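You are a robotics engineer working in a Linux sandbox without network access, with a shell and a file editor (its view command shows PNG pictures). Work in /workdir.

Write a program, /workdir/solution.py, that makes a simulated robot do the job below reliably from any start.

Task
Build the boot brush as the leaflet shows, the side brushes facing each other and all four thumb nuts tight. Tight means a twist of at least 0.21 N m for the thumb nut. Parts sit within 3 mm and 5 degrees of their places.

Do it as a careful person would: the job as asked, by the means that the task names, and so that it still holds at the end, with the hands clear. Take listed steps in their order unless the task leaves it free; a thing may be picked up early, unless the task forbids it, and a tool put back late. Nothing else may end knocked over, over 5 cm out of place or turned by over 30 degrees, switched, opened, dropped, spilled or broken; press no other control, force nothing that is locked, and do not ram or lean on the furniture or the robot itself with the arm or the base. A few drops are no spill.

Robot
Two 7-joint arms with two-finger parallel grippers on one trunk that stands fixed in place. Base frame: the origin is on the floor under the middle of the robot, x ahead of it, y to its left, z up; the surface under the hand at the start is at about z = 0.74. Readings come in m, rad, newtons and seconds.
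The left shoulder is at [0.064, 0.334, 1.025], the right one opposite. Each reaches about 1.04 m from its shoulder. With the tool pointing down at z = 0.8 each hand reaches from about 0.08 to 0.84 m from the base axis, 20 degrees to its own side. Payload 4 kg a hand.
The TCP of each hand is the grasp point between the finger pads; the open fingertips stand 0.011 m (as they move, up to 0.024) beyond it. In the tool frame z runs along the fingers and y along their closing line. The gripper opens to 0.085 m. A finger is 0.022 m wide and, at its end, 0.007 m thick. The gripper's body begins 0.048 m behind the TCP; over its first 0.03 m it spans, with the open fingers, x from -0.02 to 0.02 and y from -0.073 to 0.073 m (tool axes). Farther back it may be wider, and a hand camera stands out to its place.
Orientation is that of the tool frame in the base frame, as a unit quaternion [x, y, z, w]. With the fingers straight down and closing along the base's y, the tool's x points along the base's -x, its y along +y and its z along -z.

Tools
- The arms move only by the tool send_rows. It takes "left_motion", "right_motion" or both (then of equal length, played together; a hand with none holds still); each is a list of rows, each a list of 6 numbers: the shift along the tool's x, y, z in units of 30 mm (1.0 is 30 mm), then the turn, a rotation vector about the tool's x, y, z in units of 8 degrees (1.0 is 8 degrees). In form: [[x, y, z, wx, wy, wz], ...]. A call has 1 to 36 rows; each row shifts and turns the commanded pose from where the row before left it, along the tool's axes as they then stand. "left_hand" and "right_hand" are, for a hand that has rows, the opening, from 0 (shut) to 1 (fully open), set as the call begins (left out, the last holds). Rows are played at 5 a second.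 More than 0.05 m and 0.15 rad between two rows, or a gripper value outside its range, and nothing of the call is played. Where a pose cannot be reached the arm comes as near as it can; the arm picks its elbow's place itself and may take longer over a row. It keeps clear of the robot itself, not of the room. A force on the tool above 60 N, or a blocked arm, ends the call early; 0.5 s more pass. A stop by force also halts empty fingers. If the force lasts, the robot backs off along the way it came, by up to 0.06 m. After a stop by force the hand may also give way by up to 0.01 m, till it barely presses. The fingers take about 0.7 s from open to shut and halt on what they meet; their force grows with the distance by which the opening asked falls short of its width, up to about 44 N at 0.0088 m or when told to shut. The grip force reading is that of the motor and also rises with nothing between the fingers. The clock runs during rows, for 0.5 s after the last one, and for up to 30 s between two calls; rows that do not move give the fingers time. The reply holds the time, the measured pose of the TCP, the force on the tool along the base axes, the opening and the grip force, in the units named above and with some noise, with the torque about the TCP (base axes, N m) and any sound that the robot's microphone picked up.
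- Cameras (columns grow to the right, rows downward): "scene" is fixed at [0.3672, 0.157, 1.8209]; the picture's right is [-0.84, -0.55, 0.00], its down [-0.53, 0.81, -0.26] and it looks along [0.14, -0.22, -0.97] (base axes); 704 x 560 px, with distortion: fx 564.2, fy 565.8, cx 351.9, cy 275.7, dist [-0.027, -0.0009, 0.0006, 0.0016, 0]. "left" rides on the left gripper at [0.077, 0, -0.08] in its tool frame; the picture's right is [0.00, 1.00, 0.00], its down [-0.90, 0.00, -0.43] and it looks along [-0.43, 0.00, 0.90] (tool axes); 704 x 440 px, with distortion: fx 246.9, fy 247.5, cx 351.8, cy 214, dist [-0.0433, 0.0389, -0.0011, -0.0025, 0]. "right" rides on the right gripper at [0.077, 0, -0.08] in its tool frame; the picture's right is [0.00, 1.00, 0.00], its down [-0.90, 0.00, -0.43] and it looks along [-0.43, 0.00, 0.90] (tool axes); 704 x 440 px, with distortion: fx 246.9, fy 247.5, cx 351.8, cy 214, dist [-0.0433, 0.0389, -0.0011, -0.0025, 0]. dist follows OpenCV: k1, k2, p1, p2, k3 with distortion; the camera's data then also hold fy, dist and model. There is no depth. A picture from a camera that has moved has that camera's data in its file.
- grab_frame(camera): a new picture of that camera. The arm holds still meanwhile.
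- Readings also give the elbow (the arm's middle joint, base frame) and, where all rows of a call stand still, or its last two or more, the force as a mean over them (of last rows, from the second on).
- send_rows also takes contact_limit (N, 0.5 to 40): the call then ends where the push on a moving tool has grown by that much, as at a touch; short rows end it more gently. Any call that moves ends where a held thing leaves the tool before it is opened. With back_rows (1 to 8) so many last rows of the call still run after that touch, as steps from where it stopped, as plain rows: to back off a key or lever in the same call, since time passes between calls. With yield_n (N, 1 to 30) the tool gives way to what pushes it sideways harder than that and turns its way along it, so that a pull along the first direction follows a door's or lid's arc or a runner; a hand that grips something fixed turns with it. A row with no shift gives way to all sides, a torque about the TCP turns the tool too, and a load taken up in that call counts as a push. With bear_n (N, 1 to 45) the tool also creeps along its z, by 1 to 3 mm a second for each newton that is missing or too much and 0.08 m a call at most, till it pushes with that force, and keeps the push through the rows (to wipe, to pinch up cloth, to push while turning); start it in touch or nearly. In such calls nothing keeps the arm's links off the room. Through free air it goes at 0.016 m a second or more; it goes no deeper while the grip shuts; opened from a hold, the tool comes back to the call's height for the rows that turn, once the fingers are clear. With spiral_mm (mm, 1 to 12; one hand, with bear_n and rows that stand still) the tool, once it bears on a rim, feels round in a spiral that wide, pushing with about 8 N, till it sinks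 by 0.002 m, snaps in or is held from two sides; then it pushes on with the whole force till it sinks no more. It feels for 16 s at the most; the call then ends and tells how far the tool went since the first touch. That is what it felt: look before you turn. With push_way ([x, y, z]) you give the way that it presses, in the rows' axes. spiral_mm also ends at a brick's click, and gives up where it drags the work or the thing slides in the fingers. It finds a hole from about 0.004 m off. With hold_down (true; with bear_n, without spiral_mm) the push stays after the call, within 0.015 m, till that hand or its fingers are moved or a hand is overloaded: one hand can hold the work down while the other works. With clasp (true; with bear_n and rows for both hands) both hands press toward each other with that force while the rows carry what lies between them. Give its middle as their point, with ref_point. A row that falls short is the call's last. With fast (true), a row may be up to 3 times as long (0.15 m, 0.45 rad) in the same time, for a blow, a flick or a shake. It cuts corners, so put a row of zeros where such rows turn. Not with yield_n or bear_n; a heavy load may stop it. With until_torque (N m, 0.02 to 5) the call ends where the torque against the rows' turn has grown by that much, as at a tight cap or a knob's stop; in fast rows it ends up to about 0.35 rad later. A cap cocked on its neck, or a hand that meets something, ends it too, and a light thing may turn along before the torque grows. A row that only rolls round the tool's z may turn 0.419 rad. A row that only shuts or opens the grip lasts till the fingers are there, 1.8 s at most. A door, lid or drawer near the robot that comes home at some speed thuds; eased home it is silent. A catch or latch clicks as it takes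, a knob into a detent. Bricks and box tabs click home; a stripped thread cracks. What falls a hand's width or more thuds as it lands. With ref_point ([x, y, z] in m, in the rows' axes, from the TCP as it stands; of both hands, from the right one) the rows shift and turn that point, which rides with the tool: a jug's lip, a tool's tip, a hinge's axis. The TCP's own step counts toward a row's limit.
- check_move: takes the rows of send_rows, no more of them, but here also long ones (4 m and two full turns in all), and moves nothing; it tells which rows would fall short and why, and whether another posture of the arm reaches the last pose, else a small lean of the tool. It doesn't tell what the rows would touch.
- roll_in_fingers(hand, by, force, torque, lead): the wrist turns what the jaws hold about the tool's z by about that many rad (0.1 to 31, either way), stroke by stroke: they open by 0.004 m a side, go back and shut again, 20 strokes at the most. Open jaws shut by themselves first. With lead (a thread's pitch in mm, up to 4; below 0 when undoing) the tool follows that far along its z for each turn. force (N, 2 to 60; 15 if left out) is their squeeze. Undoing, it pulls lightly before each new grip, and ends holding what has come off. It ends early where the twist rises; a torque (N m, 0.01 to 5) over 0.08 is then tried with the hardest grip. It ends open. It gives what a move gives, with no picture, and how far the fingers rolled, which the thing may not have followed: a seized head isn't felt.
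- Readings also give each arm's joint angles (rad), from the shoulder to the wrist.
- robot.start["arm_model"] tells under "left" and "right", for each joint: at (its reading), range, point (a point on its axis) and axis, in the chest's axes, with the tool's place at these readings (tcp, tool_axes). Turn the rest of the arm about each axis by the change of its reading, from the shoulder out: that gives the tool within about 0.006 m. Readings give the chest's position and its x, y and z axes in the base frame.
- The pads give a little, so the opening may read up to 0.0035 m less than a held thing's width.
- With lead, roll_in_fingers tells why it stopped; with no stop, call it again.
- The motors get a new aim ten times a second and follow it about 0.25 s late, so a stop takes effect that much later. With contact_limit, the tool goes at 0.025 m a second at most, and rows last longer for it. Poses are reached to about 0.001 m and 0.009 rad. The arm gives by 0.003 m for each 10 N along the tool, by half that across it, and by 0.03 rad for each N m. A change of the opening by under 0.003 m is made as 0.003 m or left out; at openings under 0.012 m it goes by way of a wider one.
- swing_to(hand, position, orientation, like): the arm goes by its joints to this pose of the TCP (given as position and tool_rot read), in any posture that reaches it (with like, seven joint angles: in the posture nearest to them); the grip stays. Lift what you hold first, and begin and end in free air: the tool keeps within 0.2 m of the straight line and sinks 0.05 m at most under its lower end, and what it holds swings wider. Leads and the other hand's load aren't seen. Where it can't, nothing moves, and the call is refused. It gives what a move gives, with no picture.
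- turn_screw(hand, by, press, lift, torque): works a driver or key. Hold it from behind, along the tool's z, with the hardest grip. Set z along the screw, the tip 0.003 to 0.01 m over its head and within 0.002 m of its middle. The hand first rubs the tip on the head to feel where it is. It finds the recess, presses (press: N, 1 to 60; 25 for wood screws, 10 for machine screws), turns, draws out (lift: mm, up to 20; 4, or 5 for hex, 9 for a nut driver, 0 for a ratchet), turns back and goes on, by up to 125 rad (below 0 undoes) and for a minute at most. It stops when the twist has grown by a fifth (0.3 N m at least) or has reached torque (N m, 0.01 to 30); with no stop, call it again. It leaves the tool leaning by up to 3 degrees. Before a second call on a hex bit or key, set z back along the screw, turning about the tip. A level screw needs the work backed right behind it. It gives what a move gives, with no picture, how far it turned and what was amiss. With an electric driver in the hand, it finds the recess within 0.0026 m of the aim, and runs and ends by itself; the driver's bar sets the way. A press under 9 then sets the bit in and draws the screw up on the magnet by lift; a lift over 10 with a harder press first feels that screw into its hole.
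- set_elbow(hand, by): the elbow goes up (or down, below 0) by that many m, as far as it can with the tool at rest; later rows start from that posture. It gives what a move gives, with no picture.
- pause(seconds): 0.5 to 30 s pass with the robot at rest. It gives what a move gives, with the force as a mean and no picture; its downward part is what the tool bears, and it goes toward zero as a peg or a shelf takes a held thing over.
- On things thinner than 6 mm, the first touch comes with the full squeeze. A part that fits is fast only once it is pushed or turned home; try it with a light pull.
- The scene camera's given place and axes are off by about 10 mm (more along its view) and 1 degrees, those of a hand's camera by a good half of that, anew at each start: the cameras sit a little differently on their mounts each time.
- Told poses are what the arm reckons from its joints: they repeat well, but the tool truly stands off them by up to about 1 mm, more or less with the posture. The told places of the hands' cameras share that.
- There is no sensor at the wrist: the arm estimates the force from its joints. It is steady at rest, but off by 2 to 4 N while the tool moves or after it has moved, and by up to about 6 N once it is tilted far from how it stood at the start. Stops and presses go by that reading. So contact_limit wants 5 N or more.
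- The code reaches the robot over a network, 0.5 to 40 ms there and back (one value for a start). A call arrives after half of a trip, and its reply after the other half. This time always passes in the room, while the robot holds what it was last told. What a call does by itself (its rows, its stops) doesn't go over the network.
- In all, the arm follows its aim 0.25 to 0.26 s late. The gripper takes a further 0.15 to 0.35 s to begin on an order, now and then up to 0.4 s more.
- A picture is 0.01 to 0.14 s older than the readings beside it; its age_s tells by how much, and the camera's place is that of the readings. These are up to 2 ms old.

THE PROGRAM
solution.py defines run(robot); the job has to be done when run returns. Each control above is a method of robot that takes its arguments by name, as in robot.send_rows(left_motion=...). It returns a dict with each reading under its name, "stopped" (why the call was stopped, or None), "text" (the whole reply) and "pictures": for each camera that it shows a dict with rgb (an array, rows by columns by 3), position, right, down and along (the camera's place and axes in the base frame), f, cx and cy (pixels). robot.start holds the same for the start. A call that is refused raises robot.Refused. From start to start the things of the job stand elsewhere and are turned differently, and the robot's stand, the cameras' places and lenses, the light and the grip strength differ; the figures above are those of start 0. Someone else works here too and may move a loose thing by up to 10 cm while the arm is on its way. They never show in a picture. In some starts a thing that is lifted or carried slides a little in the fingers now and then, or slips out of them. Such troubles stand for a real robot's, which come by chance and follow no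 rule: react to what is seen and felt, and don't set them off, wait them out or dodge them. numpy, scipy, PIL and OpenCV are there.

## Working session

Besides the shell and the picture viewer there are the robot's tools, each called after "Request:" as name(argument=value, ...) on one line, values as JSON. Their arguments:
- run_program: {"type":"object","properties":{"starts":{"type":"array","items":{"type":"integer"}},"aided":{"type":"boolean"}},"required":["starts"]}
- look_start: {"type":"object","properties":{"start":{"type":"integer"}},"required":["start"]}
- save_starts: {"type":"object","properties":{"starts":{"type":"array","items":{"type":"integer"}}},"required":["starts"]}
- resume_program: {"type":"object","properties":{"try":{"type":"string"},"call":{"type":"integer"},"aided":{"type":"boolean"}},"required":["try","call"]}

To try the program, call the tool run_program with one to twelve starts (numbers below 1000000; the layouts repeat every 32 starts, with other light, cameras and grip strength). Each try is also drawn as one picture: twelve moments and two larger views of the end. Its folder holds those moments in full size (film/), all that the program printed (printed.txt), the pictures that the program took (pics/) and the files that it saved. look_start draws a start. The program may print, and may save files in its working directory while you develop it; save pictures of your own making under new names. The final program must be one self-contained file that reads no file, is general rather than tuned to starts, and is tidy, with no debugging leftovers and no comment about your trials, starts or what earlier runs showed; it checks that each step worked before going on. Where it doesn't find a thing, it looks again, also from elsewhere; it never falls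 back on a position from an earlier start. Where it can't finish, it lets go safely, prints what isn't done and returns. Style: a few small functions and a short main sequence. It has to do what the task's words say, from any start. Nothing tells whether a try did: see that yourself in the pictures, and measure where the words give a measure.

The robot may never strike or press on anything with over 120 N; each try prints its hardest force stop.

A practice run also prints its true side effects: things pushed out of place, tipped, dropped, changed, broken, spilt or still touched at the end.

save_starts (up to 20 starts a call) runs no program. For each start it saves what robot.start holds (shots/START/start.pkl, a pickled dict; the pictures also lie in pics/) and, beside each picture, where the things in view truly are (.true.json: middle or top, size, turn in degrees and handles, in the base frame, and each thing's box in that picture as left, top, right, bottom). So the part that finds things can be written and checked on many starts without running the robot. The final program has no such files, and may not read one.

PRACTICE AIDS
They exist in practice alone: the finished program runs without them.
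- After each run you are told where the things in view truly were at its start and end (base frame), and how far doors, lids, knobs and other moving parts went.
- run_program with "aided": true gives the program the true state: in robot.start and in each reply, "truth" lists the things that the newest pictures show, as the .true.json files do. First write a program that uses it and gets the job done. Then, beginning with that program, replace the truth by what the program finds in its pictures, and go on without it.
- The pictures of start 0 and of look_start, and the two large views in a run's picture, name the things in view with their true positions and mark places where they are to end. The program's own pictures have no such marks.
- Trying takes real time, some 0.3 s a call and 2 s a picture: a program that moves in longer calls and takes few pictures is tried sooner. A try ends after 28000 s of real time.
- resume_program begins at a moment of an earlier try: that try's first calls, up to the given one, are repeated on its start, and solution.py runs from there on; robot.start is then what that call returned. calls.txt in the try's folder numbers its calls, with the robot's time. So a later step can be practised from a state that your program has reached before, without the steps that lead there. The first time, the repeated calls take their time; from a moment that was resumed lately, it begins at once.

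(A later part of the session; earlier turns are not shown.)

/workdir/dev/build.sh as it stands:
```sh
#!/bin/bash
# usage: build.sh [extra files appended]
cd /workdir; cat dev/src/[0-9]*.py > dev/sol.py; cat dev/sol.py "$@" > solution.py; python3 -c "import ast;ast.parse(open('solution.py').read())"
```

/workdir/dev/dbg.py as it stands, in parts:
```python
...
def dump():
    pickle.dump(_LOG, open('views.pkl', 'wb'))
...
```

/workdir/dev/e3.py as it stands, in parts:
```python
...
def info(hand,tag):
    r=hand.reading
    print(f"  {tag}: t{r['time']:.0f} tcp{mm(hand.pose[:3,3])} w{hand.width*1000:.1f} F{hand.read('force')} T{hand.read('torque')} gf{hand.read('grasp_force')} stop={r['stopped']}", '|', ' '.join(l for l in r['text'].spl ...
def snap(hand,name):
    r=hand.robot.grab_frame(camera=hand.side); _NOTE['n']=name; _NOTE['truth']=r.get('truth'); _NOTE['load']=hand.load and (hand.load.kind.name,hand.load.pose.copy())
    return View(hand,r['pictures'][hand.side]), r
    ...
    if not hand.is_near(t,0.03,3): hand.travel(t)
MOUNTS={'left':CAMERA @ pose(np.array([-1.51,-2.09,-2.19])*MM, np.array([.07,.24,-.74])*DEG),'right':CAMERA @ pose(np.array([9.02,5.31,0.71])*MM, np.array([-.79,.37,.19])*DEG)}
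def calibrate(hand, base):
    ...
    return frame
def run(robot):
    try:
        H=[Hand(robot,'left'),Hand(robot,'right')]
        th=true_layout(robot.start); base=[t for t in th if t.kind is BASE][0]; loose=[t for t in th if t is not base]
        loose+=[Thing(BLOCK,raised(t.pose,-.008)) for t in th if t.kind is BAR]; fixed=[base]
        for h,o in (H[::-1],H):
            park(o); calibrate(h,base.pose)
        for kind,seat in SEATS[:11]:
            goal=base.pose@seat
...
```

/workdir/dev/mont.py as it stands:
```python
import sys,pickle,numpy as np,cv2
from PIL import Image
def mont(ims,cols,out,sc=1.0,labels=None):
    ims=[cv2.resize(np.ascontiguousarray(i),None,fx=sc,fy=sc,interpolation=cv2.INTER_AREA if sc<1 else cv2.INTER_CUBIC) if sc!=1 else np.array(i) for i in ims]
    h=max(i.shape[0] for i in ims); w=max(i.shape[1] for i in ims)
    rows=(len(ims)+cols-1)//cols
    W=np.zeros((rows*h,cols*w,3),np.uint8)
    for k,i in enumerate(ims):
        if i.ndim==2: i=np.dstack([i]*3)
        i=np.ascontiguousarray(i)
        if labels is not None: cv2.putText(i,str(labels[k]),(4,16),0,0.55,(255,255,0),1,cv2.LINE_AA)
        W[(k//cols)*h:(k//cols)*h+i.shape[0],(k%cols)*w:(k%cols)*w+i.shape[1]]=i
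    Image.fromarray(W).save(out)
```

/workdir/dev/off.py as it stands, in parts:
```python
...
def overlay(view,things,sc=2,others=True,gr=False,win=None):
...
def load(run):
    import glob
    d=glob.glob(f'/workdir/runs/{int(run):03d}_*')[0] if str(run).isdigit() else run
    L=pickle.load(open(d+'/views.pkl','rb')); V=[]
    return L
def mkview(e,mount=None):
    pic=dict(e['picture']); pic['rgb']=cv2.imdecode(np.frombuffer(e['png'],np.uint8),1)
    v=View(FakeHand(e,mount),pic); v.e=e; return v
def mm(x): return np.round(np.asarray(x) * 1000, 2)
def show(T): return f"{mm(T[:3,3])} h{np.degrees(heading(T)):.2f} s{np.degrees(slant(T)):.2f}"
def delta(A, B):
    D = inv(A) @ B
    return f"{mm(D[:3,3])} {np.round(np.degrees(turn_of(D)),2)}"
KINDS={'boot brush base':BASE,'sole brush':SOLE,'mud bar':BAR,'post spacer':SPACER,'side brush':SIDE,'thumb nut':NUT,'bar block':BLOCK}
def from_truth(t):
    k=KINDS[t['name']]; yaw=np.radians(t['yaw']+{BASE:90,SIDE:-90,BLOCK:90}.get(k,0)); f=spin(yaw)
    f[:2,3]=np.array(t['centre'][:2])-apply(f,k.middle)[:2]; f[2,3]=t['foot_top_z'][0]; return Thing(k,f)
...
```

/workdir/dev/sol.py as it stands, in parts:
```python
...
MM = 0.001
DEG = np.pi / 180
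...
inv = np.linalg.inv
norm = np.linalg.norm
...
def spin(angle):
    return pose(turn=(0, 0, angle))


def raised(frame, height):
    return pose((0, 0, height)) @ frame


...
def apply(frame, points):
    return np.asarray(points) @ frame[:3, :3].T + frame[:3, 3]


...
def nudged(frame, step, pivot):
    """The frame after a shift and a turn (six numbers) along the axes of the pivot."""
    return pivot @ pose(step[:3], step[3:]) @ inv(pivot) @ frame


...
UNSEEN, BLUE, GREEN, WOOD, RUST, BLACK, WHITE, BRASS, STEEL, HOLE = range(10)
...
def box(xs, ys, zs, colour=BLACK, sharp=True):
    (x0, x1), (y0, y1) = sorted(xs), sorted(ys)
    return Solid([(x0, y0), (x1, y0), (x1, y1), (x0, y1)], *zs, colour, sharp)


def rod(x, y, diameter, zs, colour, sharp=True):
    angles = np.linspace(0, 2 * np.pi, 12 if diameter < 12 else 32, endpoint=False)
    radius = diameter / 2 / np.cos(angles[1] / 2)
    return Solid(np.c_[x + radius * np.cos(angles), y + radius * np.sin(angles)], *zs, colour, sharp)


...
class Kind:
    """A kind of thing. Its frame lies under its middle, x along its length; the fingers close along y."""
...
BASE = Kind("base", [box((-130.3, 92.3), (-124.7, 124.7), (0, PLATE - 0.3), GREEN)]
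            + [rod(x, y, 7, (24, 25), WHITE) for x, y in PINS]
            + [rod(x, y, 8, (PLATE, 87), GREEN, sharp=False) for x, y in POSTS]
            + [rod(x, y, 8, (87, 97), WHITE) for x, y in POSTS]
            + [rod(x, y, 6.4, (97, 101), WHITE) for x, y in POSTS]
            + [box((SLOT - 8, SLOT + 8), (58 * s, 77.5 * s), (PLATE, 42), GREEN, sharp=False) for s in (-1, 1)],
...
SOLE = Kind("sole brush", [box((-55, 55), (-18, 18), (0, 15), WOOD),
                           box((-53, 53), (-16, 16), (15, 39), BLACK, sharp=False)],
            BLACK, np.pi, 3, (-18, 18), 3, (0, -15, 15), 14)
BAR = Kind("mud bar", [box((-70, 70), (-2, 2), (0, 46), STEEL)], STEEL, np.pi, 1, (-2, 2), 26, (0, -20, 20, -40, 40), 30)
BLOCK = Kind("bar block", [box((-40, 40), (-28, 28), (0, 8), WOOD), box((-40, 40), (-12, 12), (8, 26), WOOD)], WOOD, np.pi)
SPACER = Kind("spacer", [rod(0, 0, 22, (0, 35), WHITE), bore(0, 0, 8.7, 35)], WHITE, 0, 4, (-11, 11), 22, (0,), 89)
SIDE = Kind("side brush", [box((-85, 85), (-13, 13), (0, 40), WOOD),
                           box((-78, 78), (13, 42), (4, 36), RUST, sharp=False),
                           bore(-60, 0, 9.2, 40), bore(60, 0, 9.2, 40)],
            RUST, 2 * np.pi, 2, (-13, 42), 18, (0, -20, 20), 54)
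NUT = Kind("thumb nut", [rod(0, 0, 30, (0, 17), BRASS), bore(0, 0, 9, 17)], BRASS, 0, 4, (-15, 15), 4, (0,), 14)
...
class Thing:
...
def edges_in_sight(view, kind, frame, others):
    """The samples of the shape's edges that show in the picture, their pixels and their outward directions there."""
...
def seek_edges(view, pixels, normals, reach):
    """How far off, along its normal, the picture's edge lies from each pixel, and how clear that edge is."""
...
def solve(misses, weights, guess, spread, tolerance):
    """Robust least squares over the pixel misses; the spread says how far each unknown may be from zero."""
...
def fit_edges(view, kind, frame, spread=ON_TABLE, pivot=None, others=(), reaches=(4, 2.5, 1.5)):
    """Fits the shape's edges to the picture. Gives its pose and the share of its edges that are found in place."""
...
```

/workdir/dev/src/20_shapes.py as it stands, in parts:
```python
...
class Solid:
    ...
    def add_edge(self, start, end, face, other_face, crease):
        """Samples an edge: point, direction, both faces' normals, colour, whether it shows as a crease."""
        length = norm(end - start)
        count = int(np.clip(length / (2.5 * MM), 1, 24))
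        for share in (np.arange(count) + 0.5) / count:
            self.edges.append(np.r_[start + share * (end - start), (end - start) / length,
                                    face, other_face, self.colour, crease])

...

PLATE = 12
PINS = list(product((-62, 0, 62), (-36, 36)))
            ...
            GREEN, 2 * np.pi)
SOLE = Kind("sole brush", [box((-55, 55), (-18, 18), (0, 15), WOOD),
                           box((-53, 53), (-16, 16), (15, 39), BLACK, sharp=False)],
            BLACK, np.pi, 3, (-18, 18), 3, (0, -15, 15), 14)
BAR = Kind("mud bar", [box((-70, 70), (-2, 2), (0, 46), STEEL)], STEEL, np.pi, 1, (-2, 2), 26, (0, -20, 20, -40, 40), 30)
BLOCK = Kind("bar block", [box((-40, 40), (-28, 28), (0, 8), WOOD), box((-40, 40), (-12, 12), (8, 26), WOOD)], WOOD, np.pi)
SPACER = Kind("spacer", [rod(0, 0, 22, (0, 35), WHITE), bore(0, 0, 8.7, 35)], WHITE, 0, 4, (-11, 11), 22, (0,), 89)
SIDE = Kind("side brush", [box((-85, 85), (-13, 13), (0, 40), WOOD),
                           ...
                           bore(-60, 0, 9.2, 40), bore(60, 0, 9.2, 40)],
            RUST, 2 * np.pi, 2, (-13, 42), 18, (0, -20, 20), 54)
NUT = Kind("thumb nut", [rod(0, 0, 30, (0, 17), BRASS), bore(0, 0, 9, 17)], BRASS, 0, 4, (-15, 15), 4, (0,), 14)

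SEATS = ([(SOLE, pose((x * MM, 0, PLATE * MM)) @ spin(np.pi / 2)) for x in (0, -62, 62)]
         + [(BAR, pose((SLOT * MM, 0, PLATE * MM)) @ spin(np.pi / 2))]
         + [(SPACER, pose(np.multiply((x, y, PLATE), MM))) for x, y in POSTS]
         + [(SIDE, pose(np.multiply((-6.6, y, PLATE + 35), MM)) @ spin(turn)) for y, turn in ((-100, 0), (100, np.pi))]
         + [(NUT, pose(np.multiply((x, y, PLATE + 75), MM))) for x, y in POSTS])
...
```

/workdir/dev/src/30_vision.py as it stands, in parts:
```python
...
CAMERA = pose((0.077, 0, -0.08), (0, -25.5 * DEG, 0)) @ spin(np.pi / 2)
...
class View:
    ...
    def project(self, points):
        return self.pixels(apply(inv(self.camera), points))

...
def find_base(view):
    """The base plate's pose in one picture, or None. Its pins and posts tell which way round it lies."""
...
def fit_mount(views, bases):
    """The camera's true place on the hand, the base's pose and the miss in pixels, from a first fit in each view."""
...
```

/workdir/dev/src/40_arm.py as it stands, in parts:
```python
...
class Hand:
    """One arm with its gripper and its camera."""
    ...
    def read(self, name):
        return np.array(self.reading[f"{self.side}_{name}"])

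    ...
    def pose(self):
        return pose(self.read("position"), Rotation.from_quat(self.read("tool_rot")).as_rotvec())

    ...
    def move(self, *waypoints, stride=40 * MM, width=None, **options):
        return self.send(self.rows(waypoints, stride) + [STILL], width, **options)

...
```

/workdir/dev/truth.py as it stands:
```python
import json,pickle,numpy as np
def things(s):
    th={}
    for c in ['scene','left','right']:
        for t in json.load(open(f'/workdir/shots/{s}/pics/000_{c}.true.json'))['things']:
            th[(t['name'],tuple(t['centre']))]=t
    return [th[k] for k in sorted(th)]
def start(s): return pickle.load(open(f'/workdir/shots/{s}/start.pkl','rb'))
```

View /workdir/runs/012_start0/film.png

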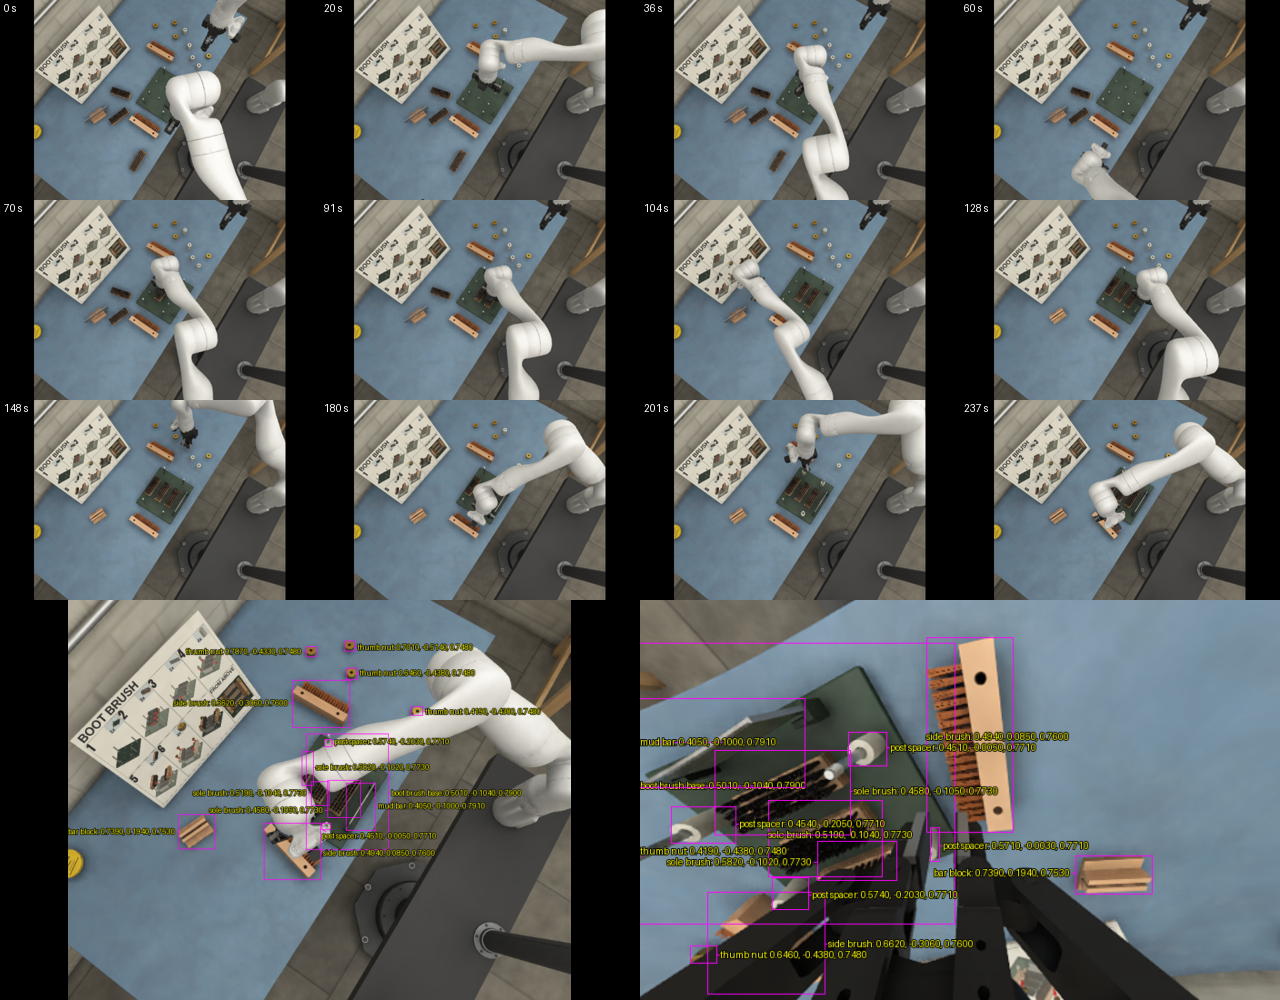

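```bash
cd /workdir/dev; cat >> off.py <<'E'
BYNAME={k.name:k for k in (BASE,SOLE,BAR,BLOCK,SPACER,SIDE,NUT)}
E
python3 - <<'E'
from off import *
L=load(12); ims=[]
base=pose((.5197,-.1036,.74))@spin(np.radians(1.06))
hov=[i for i,e in enumerate(L) if e['note'].get('n')=='hover']; print(hov)
for i in [hov[k] for k in (0,2,3,4)]:
    v=mkview(L[i]); n,T=L[i]['note']['load']
    ims.append(overlay(v,[Thing(BASE,base),Thing(BYNAME[n],v.tool@T)],1.4,gr=True))
mont(ims,2,'/workdir/pics/a.png')
E
```

```text
[11, 14, 17, 20, 23, 26, 29, 32]
```

View /workdir/pics/a.png

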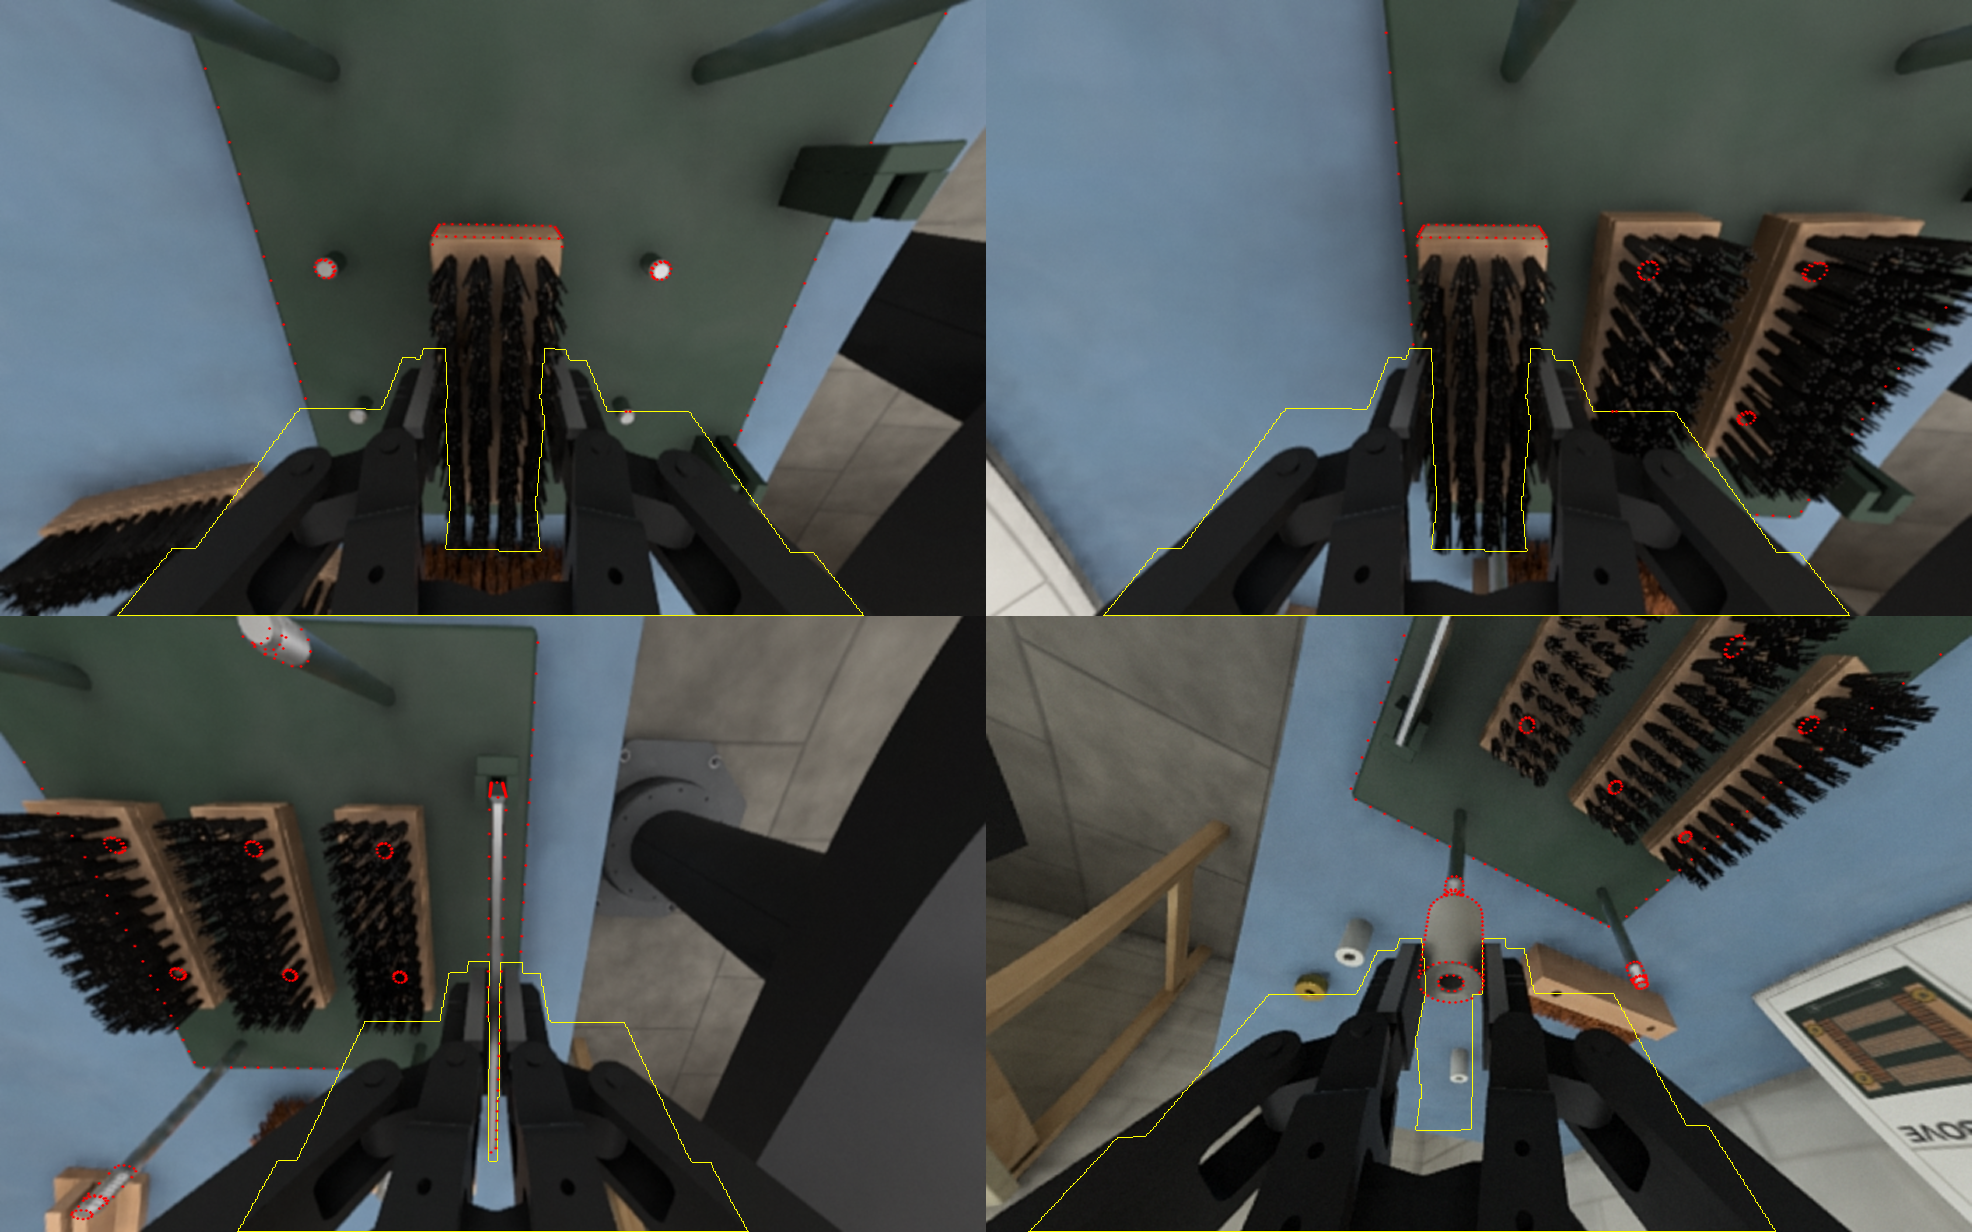

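```bash
cd /workdir/dev; python3 - <<'E'
from off import *
L=load(12); ims=[]
base=pose((.5197,-.1036,.74))@spin(np.radians(1.06))
def crop(i,p,sc=6,r=(240,200),things=None,g=.7):
    v=mkview(L[i]); v.rgb=255*(v.rgb/255)**g
    return overlay(v,[Thing(BASE,base)] if things is None else things,sc,win=(v.project(apply(base,[np.array(p)*1e-3]))[0],r))
ims=[crop(20,(-114,70,45),7),crop(11,(-114,68,32),3.5),crop(11,(-62,36,22),10),crop(11,(62,36,22),10),crop(20,(-66.6,100,95),5),crop(23,(-66.6,-100,100),7),crop(26,(-66.6,100,100),7),crop(5,(-66.6,100,92),10),crop(7,(-114,68,32),10)]
mont(ims,3,'/workdir/pics/a.png')
E
```

```text
(no output)
```

View /workdir/pics/a.png

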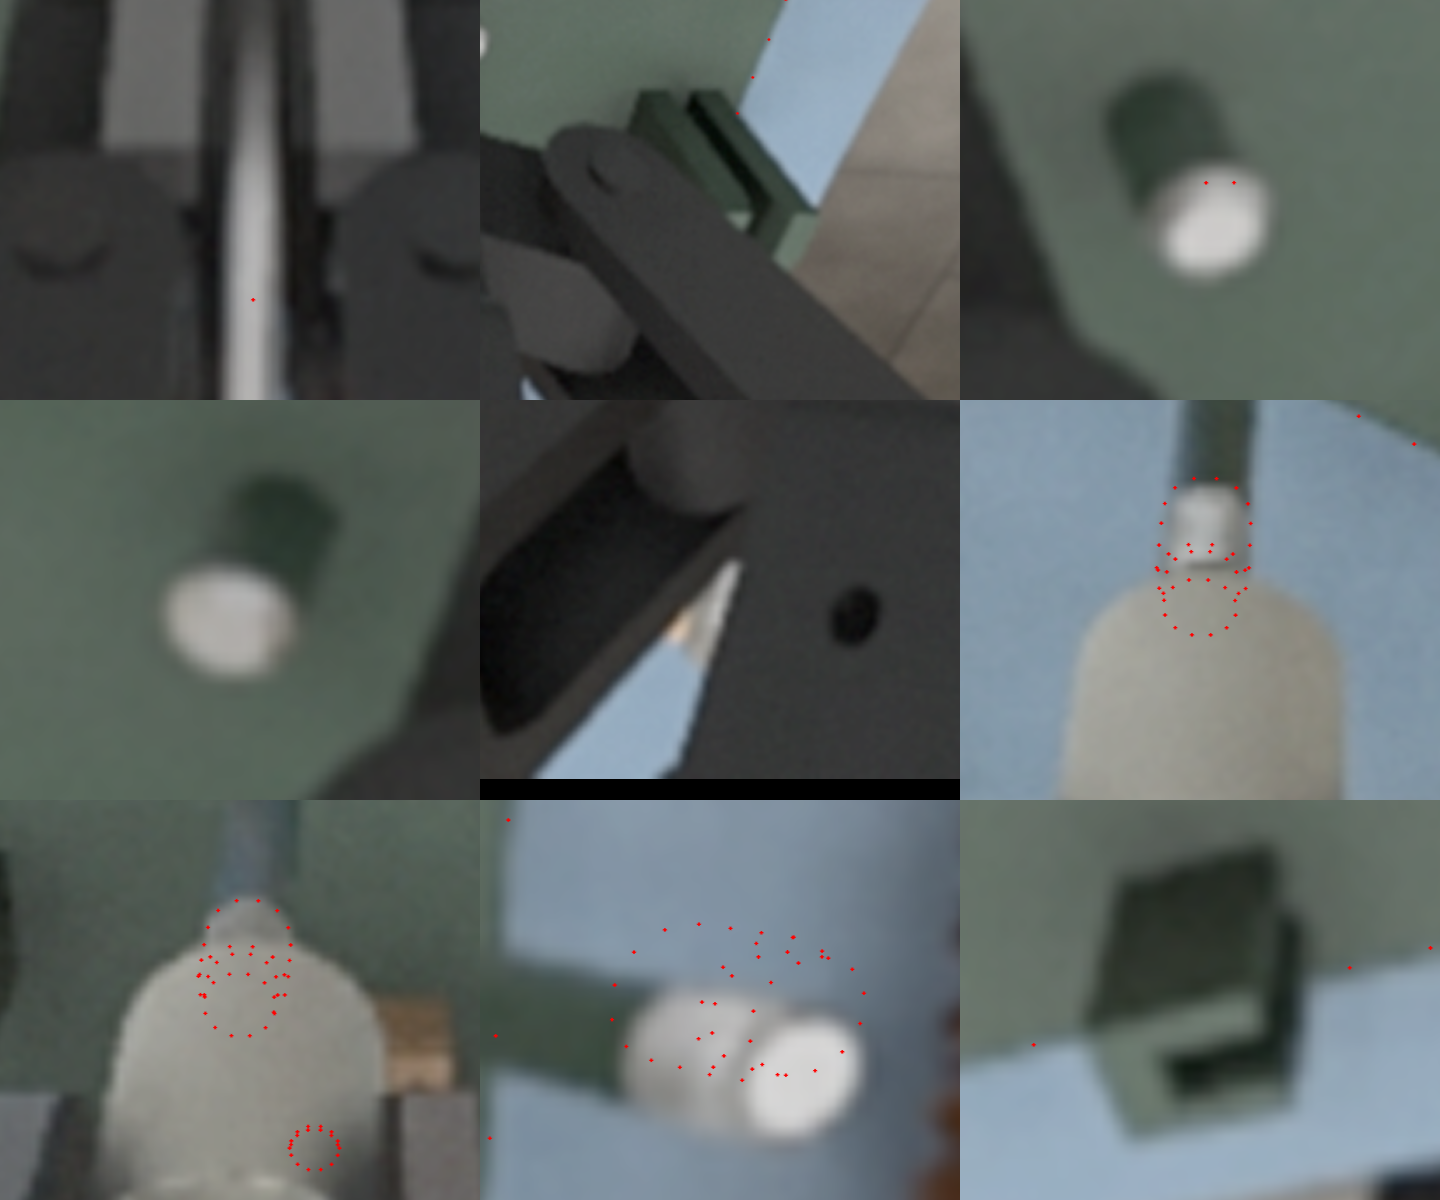

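```bash
cd /workdir/dev; cat > t14.py <<'E'
from off import *
import sol
names='x0 x1 y ptop pbot pinx piny pinz pind px0 px1 py pd thr sho top tipd hx0 hx1 hy0 hy1 htop'.split()
d0=[-130.3,92.3,124.7,13.1,0.1,62,36,25.2,7,-66.6,53.4,100,8.01,87.1,97.2,101,6.4,-122.3,-106.2,58.1,77.5,42.1]
sig=[2,2,2,2,.01,.01,.5,2,1,1,1,.01,1,2,2,.01,1,2,2,2,2,2]
def make(d):
    p=dict(zip(names,d)); pins=list(product((-p['pinx'],0,p['pinx']),(-p['piny'],p['piny']))); posts=list(product((p['px0'],p['px1']),(-p['py'],p['py'])))
    return Kind('base',[box((p['x0'],p['x1']),(-p['y'],p['y']),(p['pbot'],p['ptop']),GREEN)]+[rod(x,y,p['pind'],(p['pinz']-1,p['pinz']),WHITE) for x,y in pins]
      +[rod(x,y,p['pd'],(14,p['thr']),GREEN) for x,y in posts]+[rod(x,y,p['pd'],(p['thr'],p['sho']),WHITE) for x,y in posts]+[rod(x,y,p['tipd'],(p['sho'],p['top']),WHITE) for x,y in posts]
      +[box((p['hx0'],p['hx1']),(p['hy0']*s,p['hy1']*s),(14,p['htop']),GREEN) for s in(-1,1)],GREEN,2*np.pi)
V=[]
for run,idx in ((9,[2,3,4,5,6,7,8,17,18,19,20,21,22,23]),(12,range(10))):
    L=load(run); M={s:[e for e in L if e['side']==s][-1]['mount'] for s in('left','right')}
    V+=[mkview(L[i],M[L[i]['side']]) for i in idx]
base=pose((.5199,-.1035,.74))@spin(np.radians(1.06)); fs=[base.copy() for v in V]; d=np.array(d0,float)
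sp=np.array([.002,.002,.002,.005,.005,.01])
for reach in (3,2,1.5,1.5,1.5):
    k=make(d); ks=[make(d+0.01*np.eye(len(d))[j]) for j in range(len(d))]; assert all(len(x.edges)==len(k.edges) for x in ks),[names[j] for j,x in enumerate(ks) if len(x.edges)!=len(k.edges)]
    A=np.diag(1/np.array(sig)**2); b=-A@(d-d0); allr=[]
    for vi,v in enumerate(V):
        fs[vi],q=fit_edges(v,k,fs[vi],sp,reaches=(reach,))
        e,px,nr=edges_in_sight(v,k,fs[vi],[]); key={x.tobytes():i for i,x in enumerate(k.edges)}; idx=[key[x.tobytes()] for x in e]
        off,w=seek_edges(v,px,nr,reach); w=w/(1+(off/(0.5*reach))**2)
        J=np.array([((v.project(apply(fs[vi],k2.edges[idx,:3]))-px)*nr).sum(1)/0.01 for k2 in ks]).T
        P=np.array([((v.project(apply(nudged(fs[vi],1e-5*s,fs[vi]),e[:,:3]))-px)*nr).sum(1)/1e-5 for s in np.eye(6)]).T
        G=np.linalg.inv((P.T*w)@P+np.diag(1/sp**2)); JP=(J.T*w)@P
        A+=(J.T*w)@J-JP@G@JP.T; b+=(J.T*w)@off-JP@G@((P.T*w)@off); allr.append(abs(off[w>.3]))
    try:
        dn=d+np.linalg.solve(A,b); d=dn
    finally: print(reach,np.median(np.concatenate(allr)),{n:round(float(x),2) for n,x in zip(names,d)})
for f in fs: print(delta(base,f))
k=make(d); ims=[]
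def crop(i,p,sc=10,r=(200,170),g=.7):
    v=V[i]; o=v.rgb; v.rgb=255*(o/255)**g; im=overlay(v,[Thing(k,fs[i])],sc,win=(v.project(apply(base,[np.array(p)*1e-3]))[0],r)); v.rgb=o; return im
mont([crop(i,p) for i in (19,20,21) for p in ((-114,68,32),(-66.6,100,92),(0,36,22),(92,-124,8))],4,'/workdir/pics/a.png')
E
python3 t14.py
```

```text
3 0.4266846732551469 {'x0': -129.85, 'x1': 92.83, 'y': 124.75, 'ptop': 12.12, 'pbot': 0.1, 'pinx': 62.0, 'piny': 36.07, 'pinz': 23.99, 'pind': 6.4, 'px0': -66.83, 'px1': 53.2, 'py': 100.0, 'pd': 7.52, 'thr': 88.15, 'sho': 97.0, 'top': 101.0, 'tipd': 6.1, 'hx0': -122.36, 'hx1': -106.0, 'hy0': 58.16, 'hy1': 77.59, 'htop': 41.36}
2 0.24342402871430863 {'x0': -129.67, 'x1': 92.82, 'y': 124.69, 'ptop': 12.11, 'pbot': 0.1, 'pinx': 62.0, 'piny': 36.09, 'pinz': 23.77, 'pind': 6.37, 'px0': -66.9, 'px1': 53.13, 'py': 100.0, 'pd': 7.48, 'thr': 88.45, 'sho': 96.9, 'top': 101.0, 'tipd': 6.01, 'hx0': -122.37, 'hx1': -105.86, 'hy0': 58.16, 'hy1': 77.61, 'htop': 41.26}
1.5 0.22232667400006303 {'x0': -129.48, 'x1': 92.73, 'y': 124.57, 'ptop': 12.35, 'pbot': 0.1, 'pinx': 62.0, 'piny': 36.09, 'pinz': 23.76, 'pind': 6.35, 'px0': -66.93, 'px1': 53.1, 'py': 100.0, 'pd': 7.49, 'thr': 88.52, 'sho': 96.82, 'top': 101.0, 'tipd': 6.0, 'hx0': -122.36, 'hx1': -105.78, 'hy0': 58.16, 'hy1': 77.61, 'htop': 41.26}
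1.5 0.22287475043924723 {'x0': -129.38, 'x1': 92.67, 'y': 124.48, 'ptop': 12.51, 'pbot': 0.1, 'pinx': 62.0, 'piny': 36.09, 'pinz': 23.76, 'pind': 6.35, 'px0': -66.93, 'px1': 53.1, 'py': 100.0, 'pd': 7.49, 'thr': 88.55, 'sho': 96.73, 'top': 101.0, 'tipd': 6.0, 'hx0': -122.36, 'hx1': -105.75, 'hy0': 58.16, 'hy1': 77.6, 'htop': 41.26}
1.5 0.22516221369571898 {'x0': -129.35, 'x1': 92.64, 'y': 124.44, 'ptop': 12.58, 'pbot': 0.1, 'pinx': 62.0, 'piny': 36.09, 'pinz': 23.76, 'pind': 6.35, 'px0': -66.94, 'px1': 53.1, 'py': 100.0, 'pd': 7.49, 'thr': 88.55, 'sho': 96.67, 'top': 101.0, 'tipd': 6.0, 'hx0': -122.36, 'hx1': -105.74, 'hy0': 58.16, 'hy1': 77.6, 'htop': 41.26}
[ 0.05 -0.18  1.07] [-0.17 -0.04 -0.12]
[0.38 0.01 1.11] [-0.14  0.03 -0.16]
[0.56 0.28 1.42] [-0.02 -0.09 -0.07]
[0.56 0.4  1.39] [ 0.03 -0.09 -0.08]
[0.79 0.05 1.46] [ 0.01 -0.14 -0.07]
[ 0.92 -0.14  1.36] [-0.13 -0.02 -0.1 ]
[ 1.22 -0.61  1.04] [-0.18 -0.19 -0.17]
[-0.19 -0.18 -0.13] [-0.02 -0.02  0.14]
[-0.31  0.12 -0.08] [0.05 0.04 0.11]
[-0.49 -0.13 -0.27] [-0.12  0.06  0.16]
[-0.13 -0.19 -0.21] [-0.14 -0.02  0.08]
[-0.33 -0.67 -0.32] [-0.29  0.07  0.12]
[-0.53 -0.1  -0.43] [-0.14  0.23  0.09]
[ 0.27 -0.32  0.09] [-0.18 -0.07  0.1 ]
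[-0.12  0.01 -0.33] [ 0.02 -0.    0.02]
[ 0.64  0.1  -0.25] [-0.09 -0.14 -0.03]
[0.57 0.17 0.12] [-0.19 -0.12  0.07]
[ 0.34  0.33 -0.06] [-0.06  0.11  0.05]
[0.25 0.31 0.02] [0.03 0.08 0.03]
[-0.51 -0.14 -0.21] [-0.08  0.07 -0.01]
[-0.32 -0.17 -0.03] [-0.06  0.01 -0.05]
[-0.3  -0.09  0.01] [-0.03 -0.02  0.01]
[-0.39 -0.23 -0.09] [-0.05  0.07 -0.03]
[-0.22 -0.58 -0.03] [-0.14  0.04 -0.05]
```

View /workdir/pics/a.png

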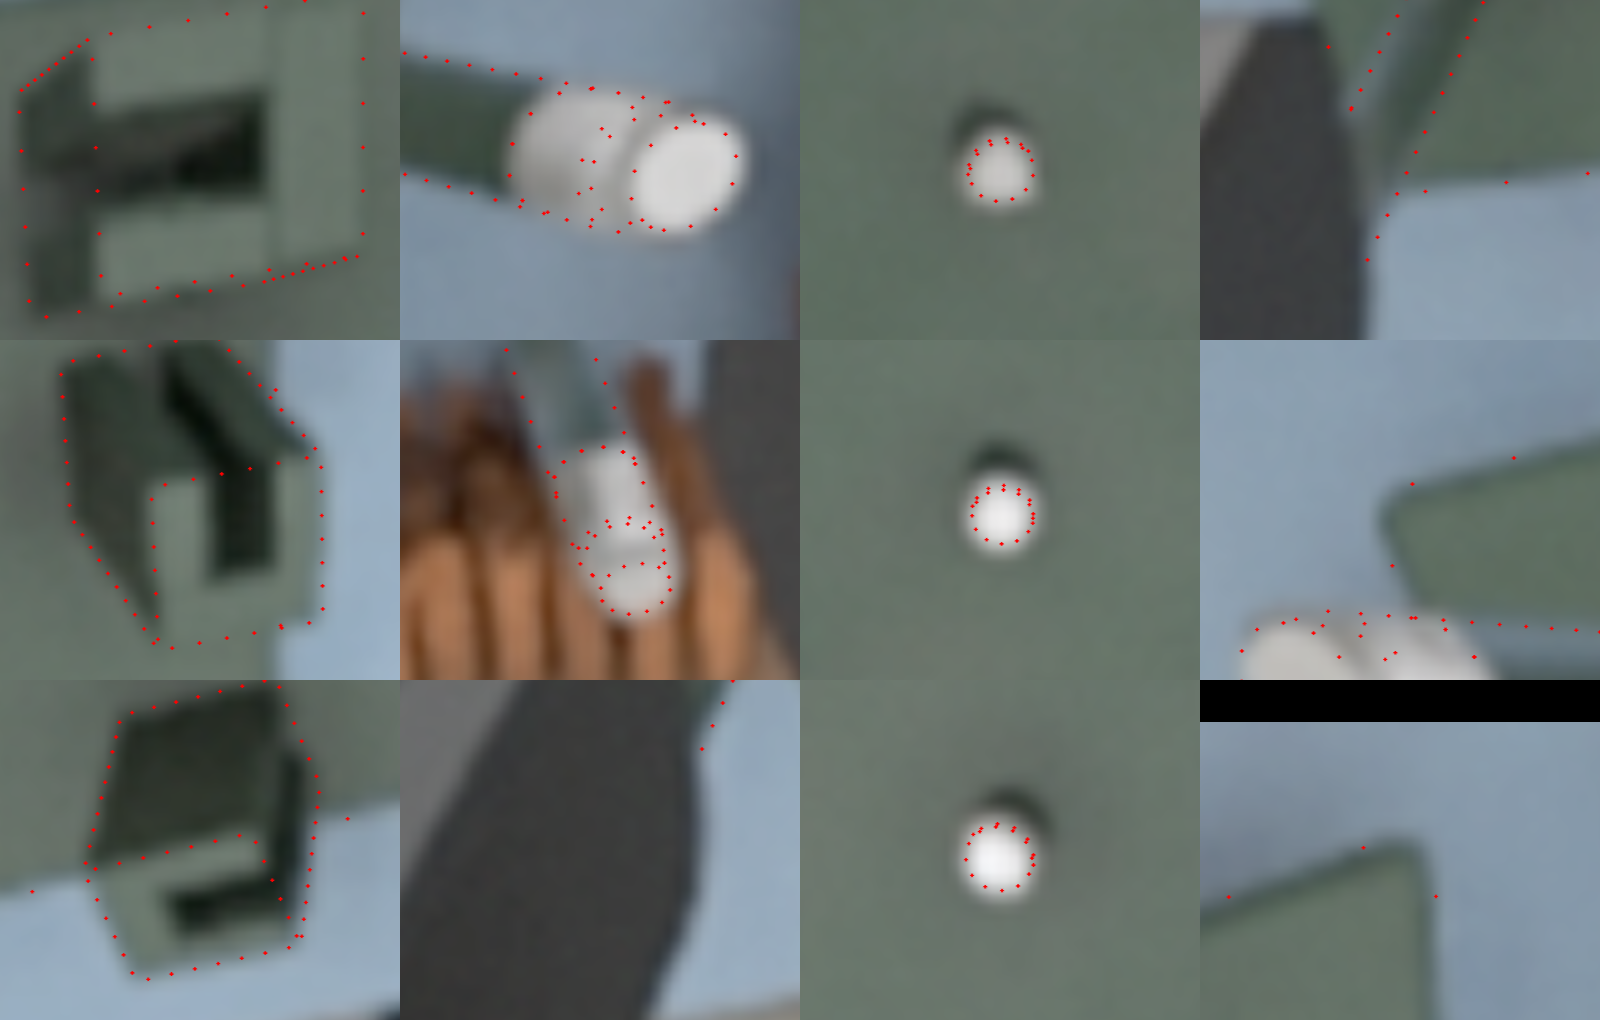

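```bash
cd /workdir; python3 - <<'E'
p='dev/src/20_shapes.py'; s=open(p).read()
a=s.index('PLATE = 12'); b=s.index('SOLE = Kind')
s=s[:a]+'''PLATE = 13.7
PINS = list(product((-62, 0, 62), (-36, 36)))
POSTS = list(product((-66.9, 53.1), (-100, 100)))
SLOT = -114

BASE = Kind("base", [box((-129.4, 92.7), (-124.5, 124.5), (0, 12.5), GREEN)]
            + [rod(x, y, 6.4, (22.8, 23.8), WHITE) for x, y in PINS]
            + [rod(x, y, 7.5, (PLATE, 88.5), GREEN) for x, y in POSTS]
            + [rod(x, y, 7.5, (88.5, 96.7), WHITE) for x, y in POSTS]
            + [rod(x, y, 6, (96.7, 101), WHITE) for x, y in POSTS]
            + [box((SLOT - 8.3, SLOT + 8.3), (58.1 * s, 77.6 * s), (PLATE, 41.3), GREEN) for s in (-1, 1)],
            GREEN, 2 * np.pi)
'''+s[b:]
s=s.replace("np.clip(length / (2.5 * MM), 1, 24)","np.clip(length / (2.5 * MM), 1, 4 + length / (5 * MM))").replace("(-6.6, y,","(-6.9, y,")
s=s.replace("(0, -15, 15), 14)","(0, -15, 15), 10)").replace("-40, 40), 30)","-40, 40), 28)").replace("(0,), 89)","(0,), 87.3)").replace("(0, -20, 20), 54)","(0, -20, 20), 52.3)").replace("4, (0,), 14)","4, (0,), 12.3)")
open(p,'w').write(s)
E
dev/build.sh; cd dev; cat > t15.py <<'E'
from off import *
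L=load(12); M={}
for side,idx in (('right',range(5)),('left',range(5,10))):
    V=[mkview(L[i],CAMERA) for i in idx]; B=[find_base(v) for v in V]
    m,base,miss=fit_mount(V,B); print(side,delta(CAMERA,m),show(base),miss)
    V=[mkview(L[i],m) for i in idx]; B=[fit_edges(v,BASE,base,np.array([.002,.002,.002,.005,.005,.01]),reaches=(2,1.5)) for v in V]
    for b,q in B: print('   ',delta(base,b),q)
    m,base,miss=fit_mount(V,[b for b,q in B]); print(side,delta(CAMERA,m),show(base),miss); M[side]=m
fixed=[]; k=0
for i in range(10,len(L)):
    e=L[i]; v=mkview(e,M[e['side']]); n=e['note']['n']; th=[from_truth(t) for t in e['truth'] if t['name'] in KINDS]
    if k>=len(SEATS): break
    kind,seat=SEATS[k]
    if n=='pre':
        t=min((t for t in th if t.kind is kind),key=lambda t:norm(t.middle-v.tool[:3,3])); f,q=fit_edges(v,kind,t.pose,others=[o for o in th if o is not t])
        print(kind.name,'pre, tool axes',mm(v.tool[:3,:3].T@(f[:3,3]-t.pose[:3,3])),round(q,2))
    if n=='hover':
        T=e['note']['load'][1]
        f,q=fit_edges(v,kind,v.tool@T,np.array([3*MM,.5*MM,1*MM,.3*DEG,2*DEG,.5*DEG]),v.tool,reaches=(4,2.5,1.5))
        print('    inhand',mm((inv(v.tool)@f)[:3,3]),'was',mm(T[:3,3]),round(q,2))
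        b,q=fit_edges(v,BASE,base,np.array([.001,.001,0,0,0,.005]),others=fixed+[Thing(kind,f)]+[t for t in th if t.kind is not BASE and t.kind is not kind],reaches=(2.5,1.5)); print('    base',delta(base,b),round(q,2))
    if n=='after':
        fixed.append(Thing(kind,base@seat)); k+=1
        f,q=fit_edges(v,kind,base@seat,np.array([.002,.002,.001,0,0,.02]),others=fixed[:-1]+[Thing(BASE,base)]); print('    after',delta(base@seat,f),round(q,2))
E
python3 t15.py
```

```text
right [8.76 5.12 1.86] [-0.71  0.48  0.12] [ 520.19 -103.27  740.  ] h1.07 s0.00 0.32565530624250705
    [-0.36 -0.28 -0.24] [-0.09  0.03 -0.01] 0.8787096774193548
    [ 0.29 -0.19 -0.24] [-0.06 -0.04 -0.05] 0.9362962962962963
    [ 0.15 -0.04  0.2 ] [-0.09 -0.12  0.03] 0.9325681492109039
    [0.05 0.17 0.04] [-0.08  0.01  0.01] 0.8961384820239681
    [0.05 0.31 0.03] [-0.01  0.01 -0.  ] 0.8560509554140128
right [8.78 5.16 1.87] [-0.7   0.47  0.13] [ 520.19 -103.28  740.  ] h1.06 s0.00 0.31588919290196016
left [-0.84 -1.81 -2.3 ] [ 0.17  0.08 -0.59] [ 519.52 -103.71  740.  ] h0.97 s0.00 0.24635373470476785
    [-0.15  0.05 -0.16] [-0.04  0.09  0.01] 0.851528384279476
    [ 0.02 -0.02 -0.01] [-0.09  0.03 -0.03] 0.8893229166666666
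    [0.08 0.07 0.05] [-0.04 -0.04  0.02] 0.9362606232294618
    [-0.01 -0.04 -0.05] [-0.02  0.04 -0.01] 0.9011627906976745
    [ 0.02 -0.72 -0.23] [-0.11 -0.   -0.02] 0.8628571428571429
left [-0.85 -1.79 -2.3 ] [ 0.17  0.09 -0.59] [ 519.52 -103.71  740.  ] h0.97 s0.00 0.24472733023878995
sole brush pre, tool axes [ 0.39 -0.8   0.01] 0.78
    inhand [-0.67 -0.05 26.77] was [-0.32  0.   26.6 ] 1.0
    base [-0.1   0.57  0.  ] [0.   0.   0.04] 0.72
    after [-0.22  1.09 -0.23] [0.   0.   1.41] 0.66
sole brush pre, tool axes [-0.59 -1.1  -0.  ] 0.81
    inhand [ 0.66  0.11 27.07] was [ 0.54  0.   26.7 ] 1.0
    base [-0.26  0.38  0.  ] [ 0.  0. -0.] 0.78
    after [-0.12  0.55 -0.13] [0.   0.   1.19] 0.62
sole brush pre, tool axes [ 0.19  0.33 -0.  ] 0.92
    inhand [-0.89  0.14 27.63] was [-0.53  0.   27.2 ] 0.97
    base [-0.54  0.56  0.  ] [0.   0.   0.13] 0.76
    after [ 0.69  0.37 -0.07] [0.   0.   1.25] 0.74
mud bar pre, tool axes [ 0.11  0.72 -0.  ] 0.63
    inhand [-0.01 -0.38 51.53] was [ 0.09  0.   51.2 ] 0.69
    base [-0.13  0.24  0.  ] [ 0.    0.   -0.09] 0.79
    after [-0.8   0.56 -0.25] [0.   0.   0.75] 0.46
spacer pre, tool axes [ 0.96  0.52 -0.25] 0.89
    inhand [ 7.74 -0.   49.34] was [ 8.65  0.   48.41] 0.74
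    base [0.97 0.41 0.  ] [0.   0.   0.08] 0.86
    after [ 0.67  0.54 -0.13] [0.   0.   0.02] 0.93
spacer pre, tool axes [1.69 0.19 0.  ] 0.98
    inhand [-0.92  0.04 47.95] was [-0.02  0.   47.7 ] 0.77
    base [1.   0.22 0.  ] [0.  0.  0.1] 0.85
    after [0.92 0.7  0.19] [ 0.    0.   -0.01] 0.89
spacer pre, tool axes [ 1.02 -0.21  0.  ] 0.92
    inhand [-0.85 -0.27 49.04] was [-0.23  0.   48.1 ] 0.87
    base [ 0.65 -0.03  0.  ] [0.   0.   0.04] 0.71
    after [0.95 0.15 0.06] [0.   0.   0.02] 0.9
spacer pre, tool axes [ 1.05  0.57 -0.01] 0.95
    inhand [-2.08 -0.12 47.97] was [-1.49 -0.   47.09] 0.79
    base [0.21 0.61 0.  ] [0.   0.   0.17] 0.68
    after [0.3  0.6  0.03] [ 0.    0.   -0.03] 0.89
side brush pre, tool axes [-1.   -0.13 -0.  ] 1.0
```

```bash
cd /workdir; python3 - <<'E'
s=open('dev/e3.py').read()
s=s[:s.index('def run(robot)')]
s=s.replace("np.array([-1.51,-2.09,-2.19])*MM, np.array([.07,.24,-.74])","np.array([-.85,-1.79,-2.3])*MM, np.array([.17,.09,-.59])").replace("np.array([9.02,5.31,0.71])*MM, np.array([-.79,.37,.19])","np.array([8.78,5.16,1.87])*MM, np.array([-.7,.47,.13])")
s=s.replace("if not l.startswith(('left_','right_','time','chest','truth')))[:300])","if not l.startswith(('left_','right_','time','chest','truth','stopped','left joints','right joints')))[:300])").replace("stop={r['stopped']}","stop={(r['stopped'] or '')[:90]}")
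s+='''def hands(robot):
    H=[Hand(robot,'left'),Hand(robot,'right')]
    for h in H: h.mount=MOUNTS[h.side]
    return H
def tr(r,name): return [(t['centre'],t['yaw'],t['tilt']) for t in r['truth'] if t['name']==name]
'''
open('dev/ex.py','w').write(s)
E
cat > dev/e4.py <<'E'
def run(robot):
    try:
        L,R=hands(robot)
        for k in range(7):
            R.move(raised(R.pose,.02),stride=.02); info(R,'up'); v,r=snap(R,'x'); print(tr(r,'side brush'))
    except Exception: _tb.print_exc()
    finally: dump()
E
dev/build.sh dev/dbg.py dev/ex.py dev/e4.py
```

```text
(no output)
```

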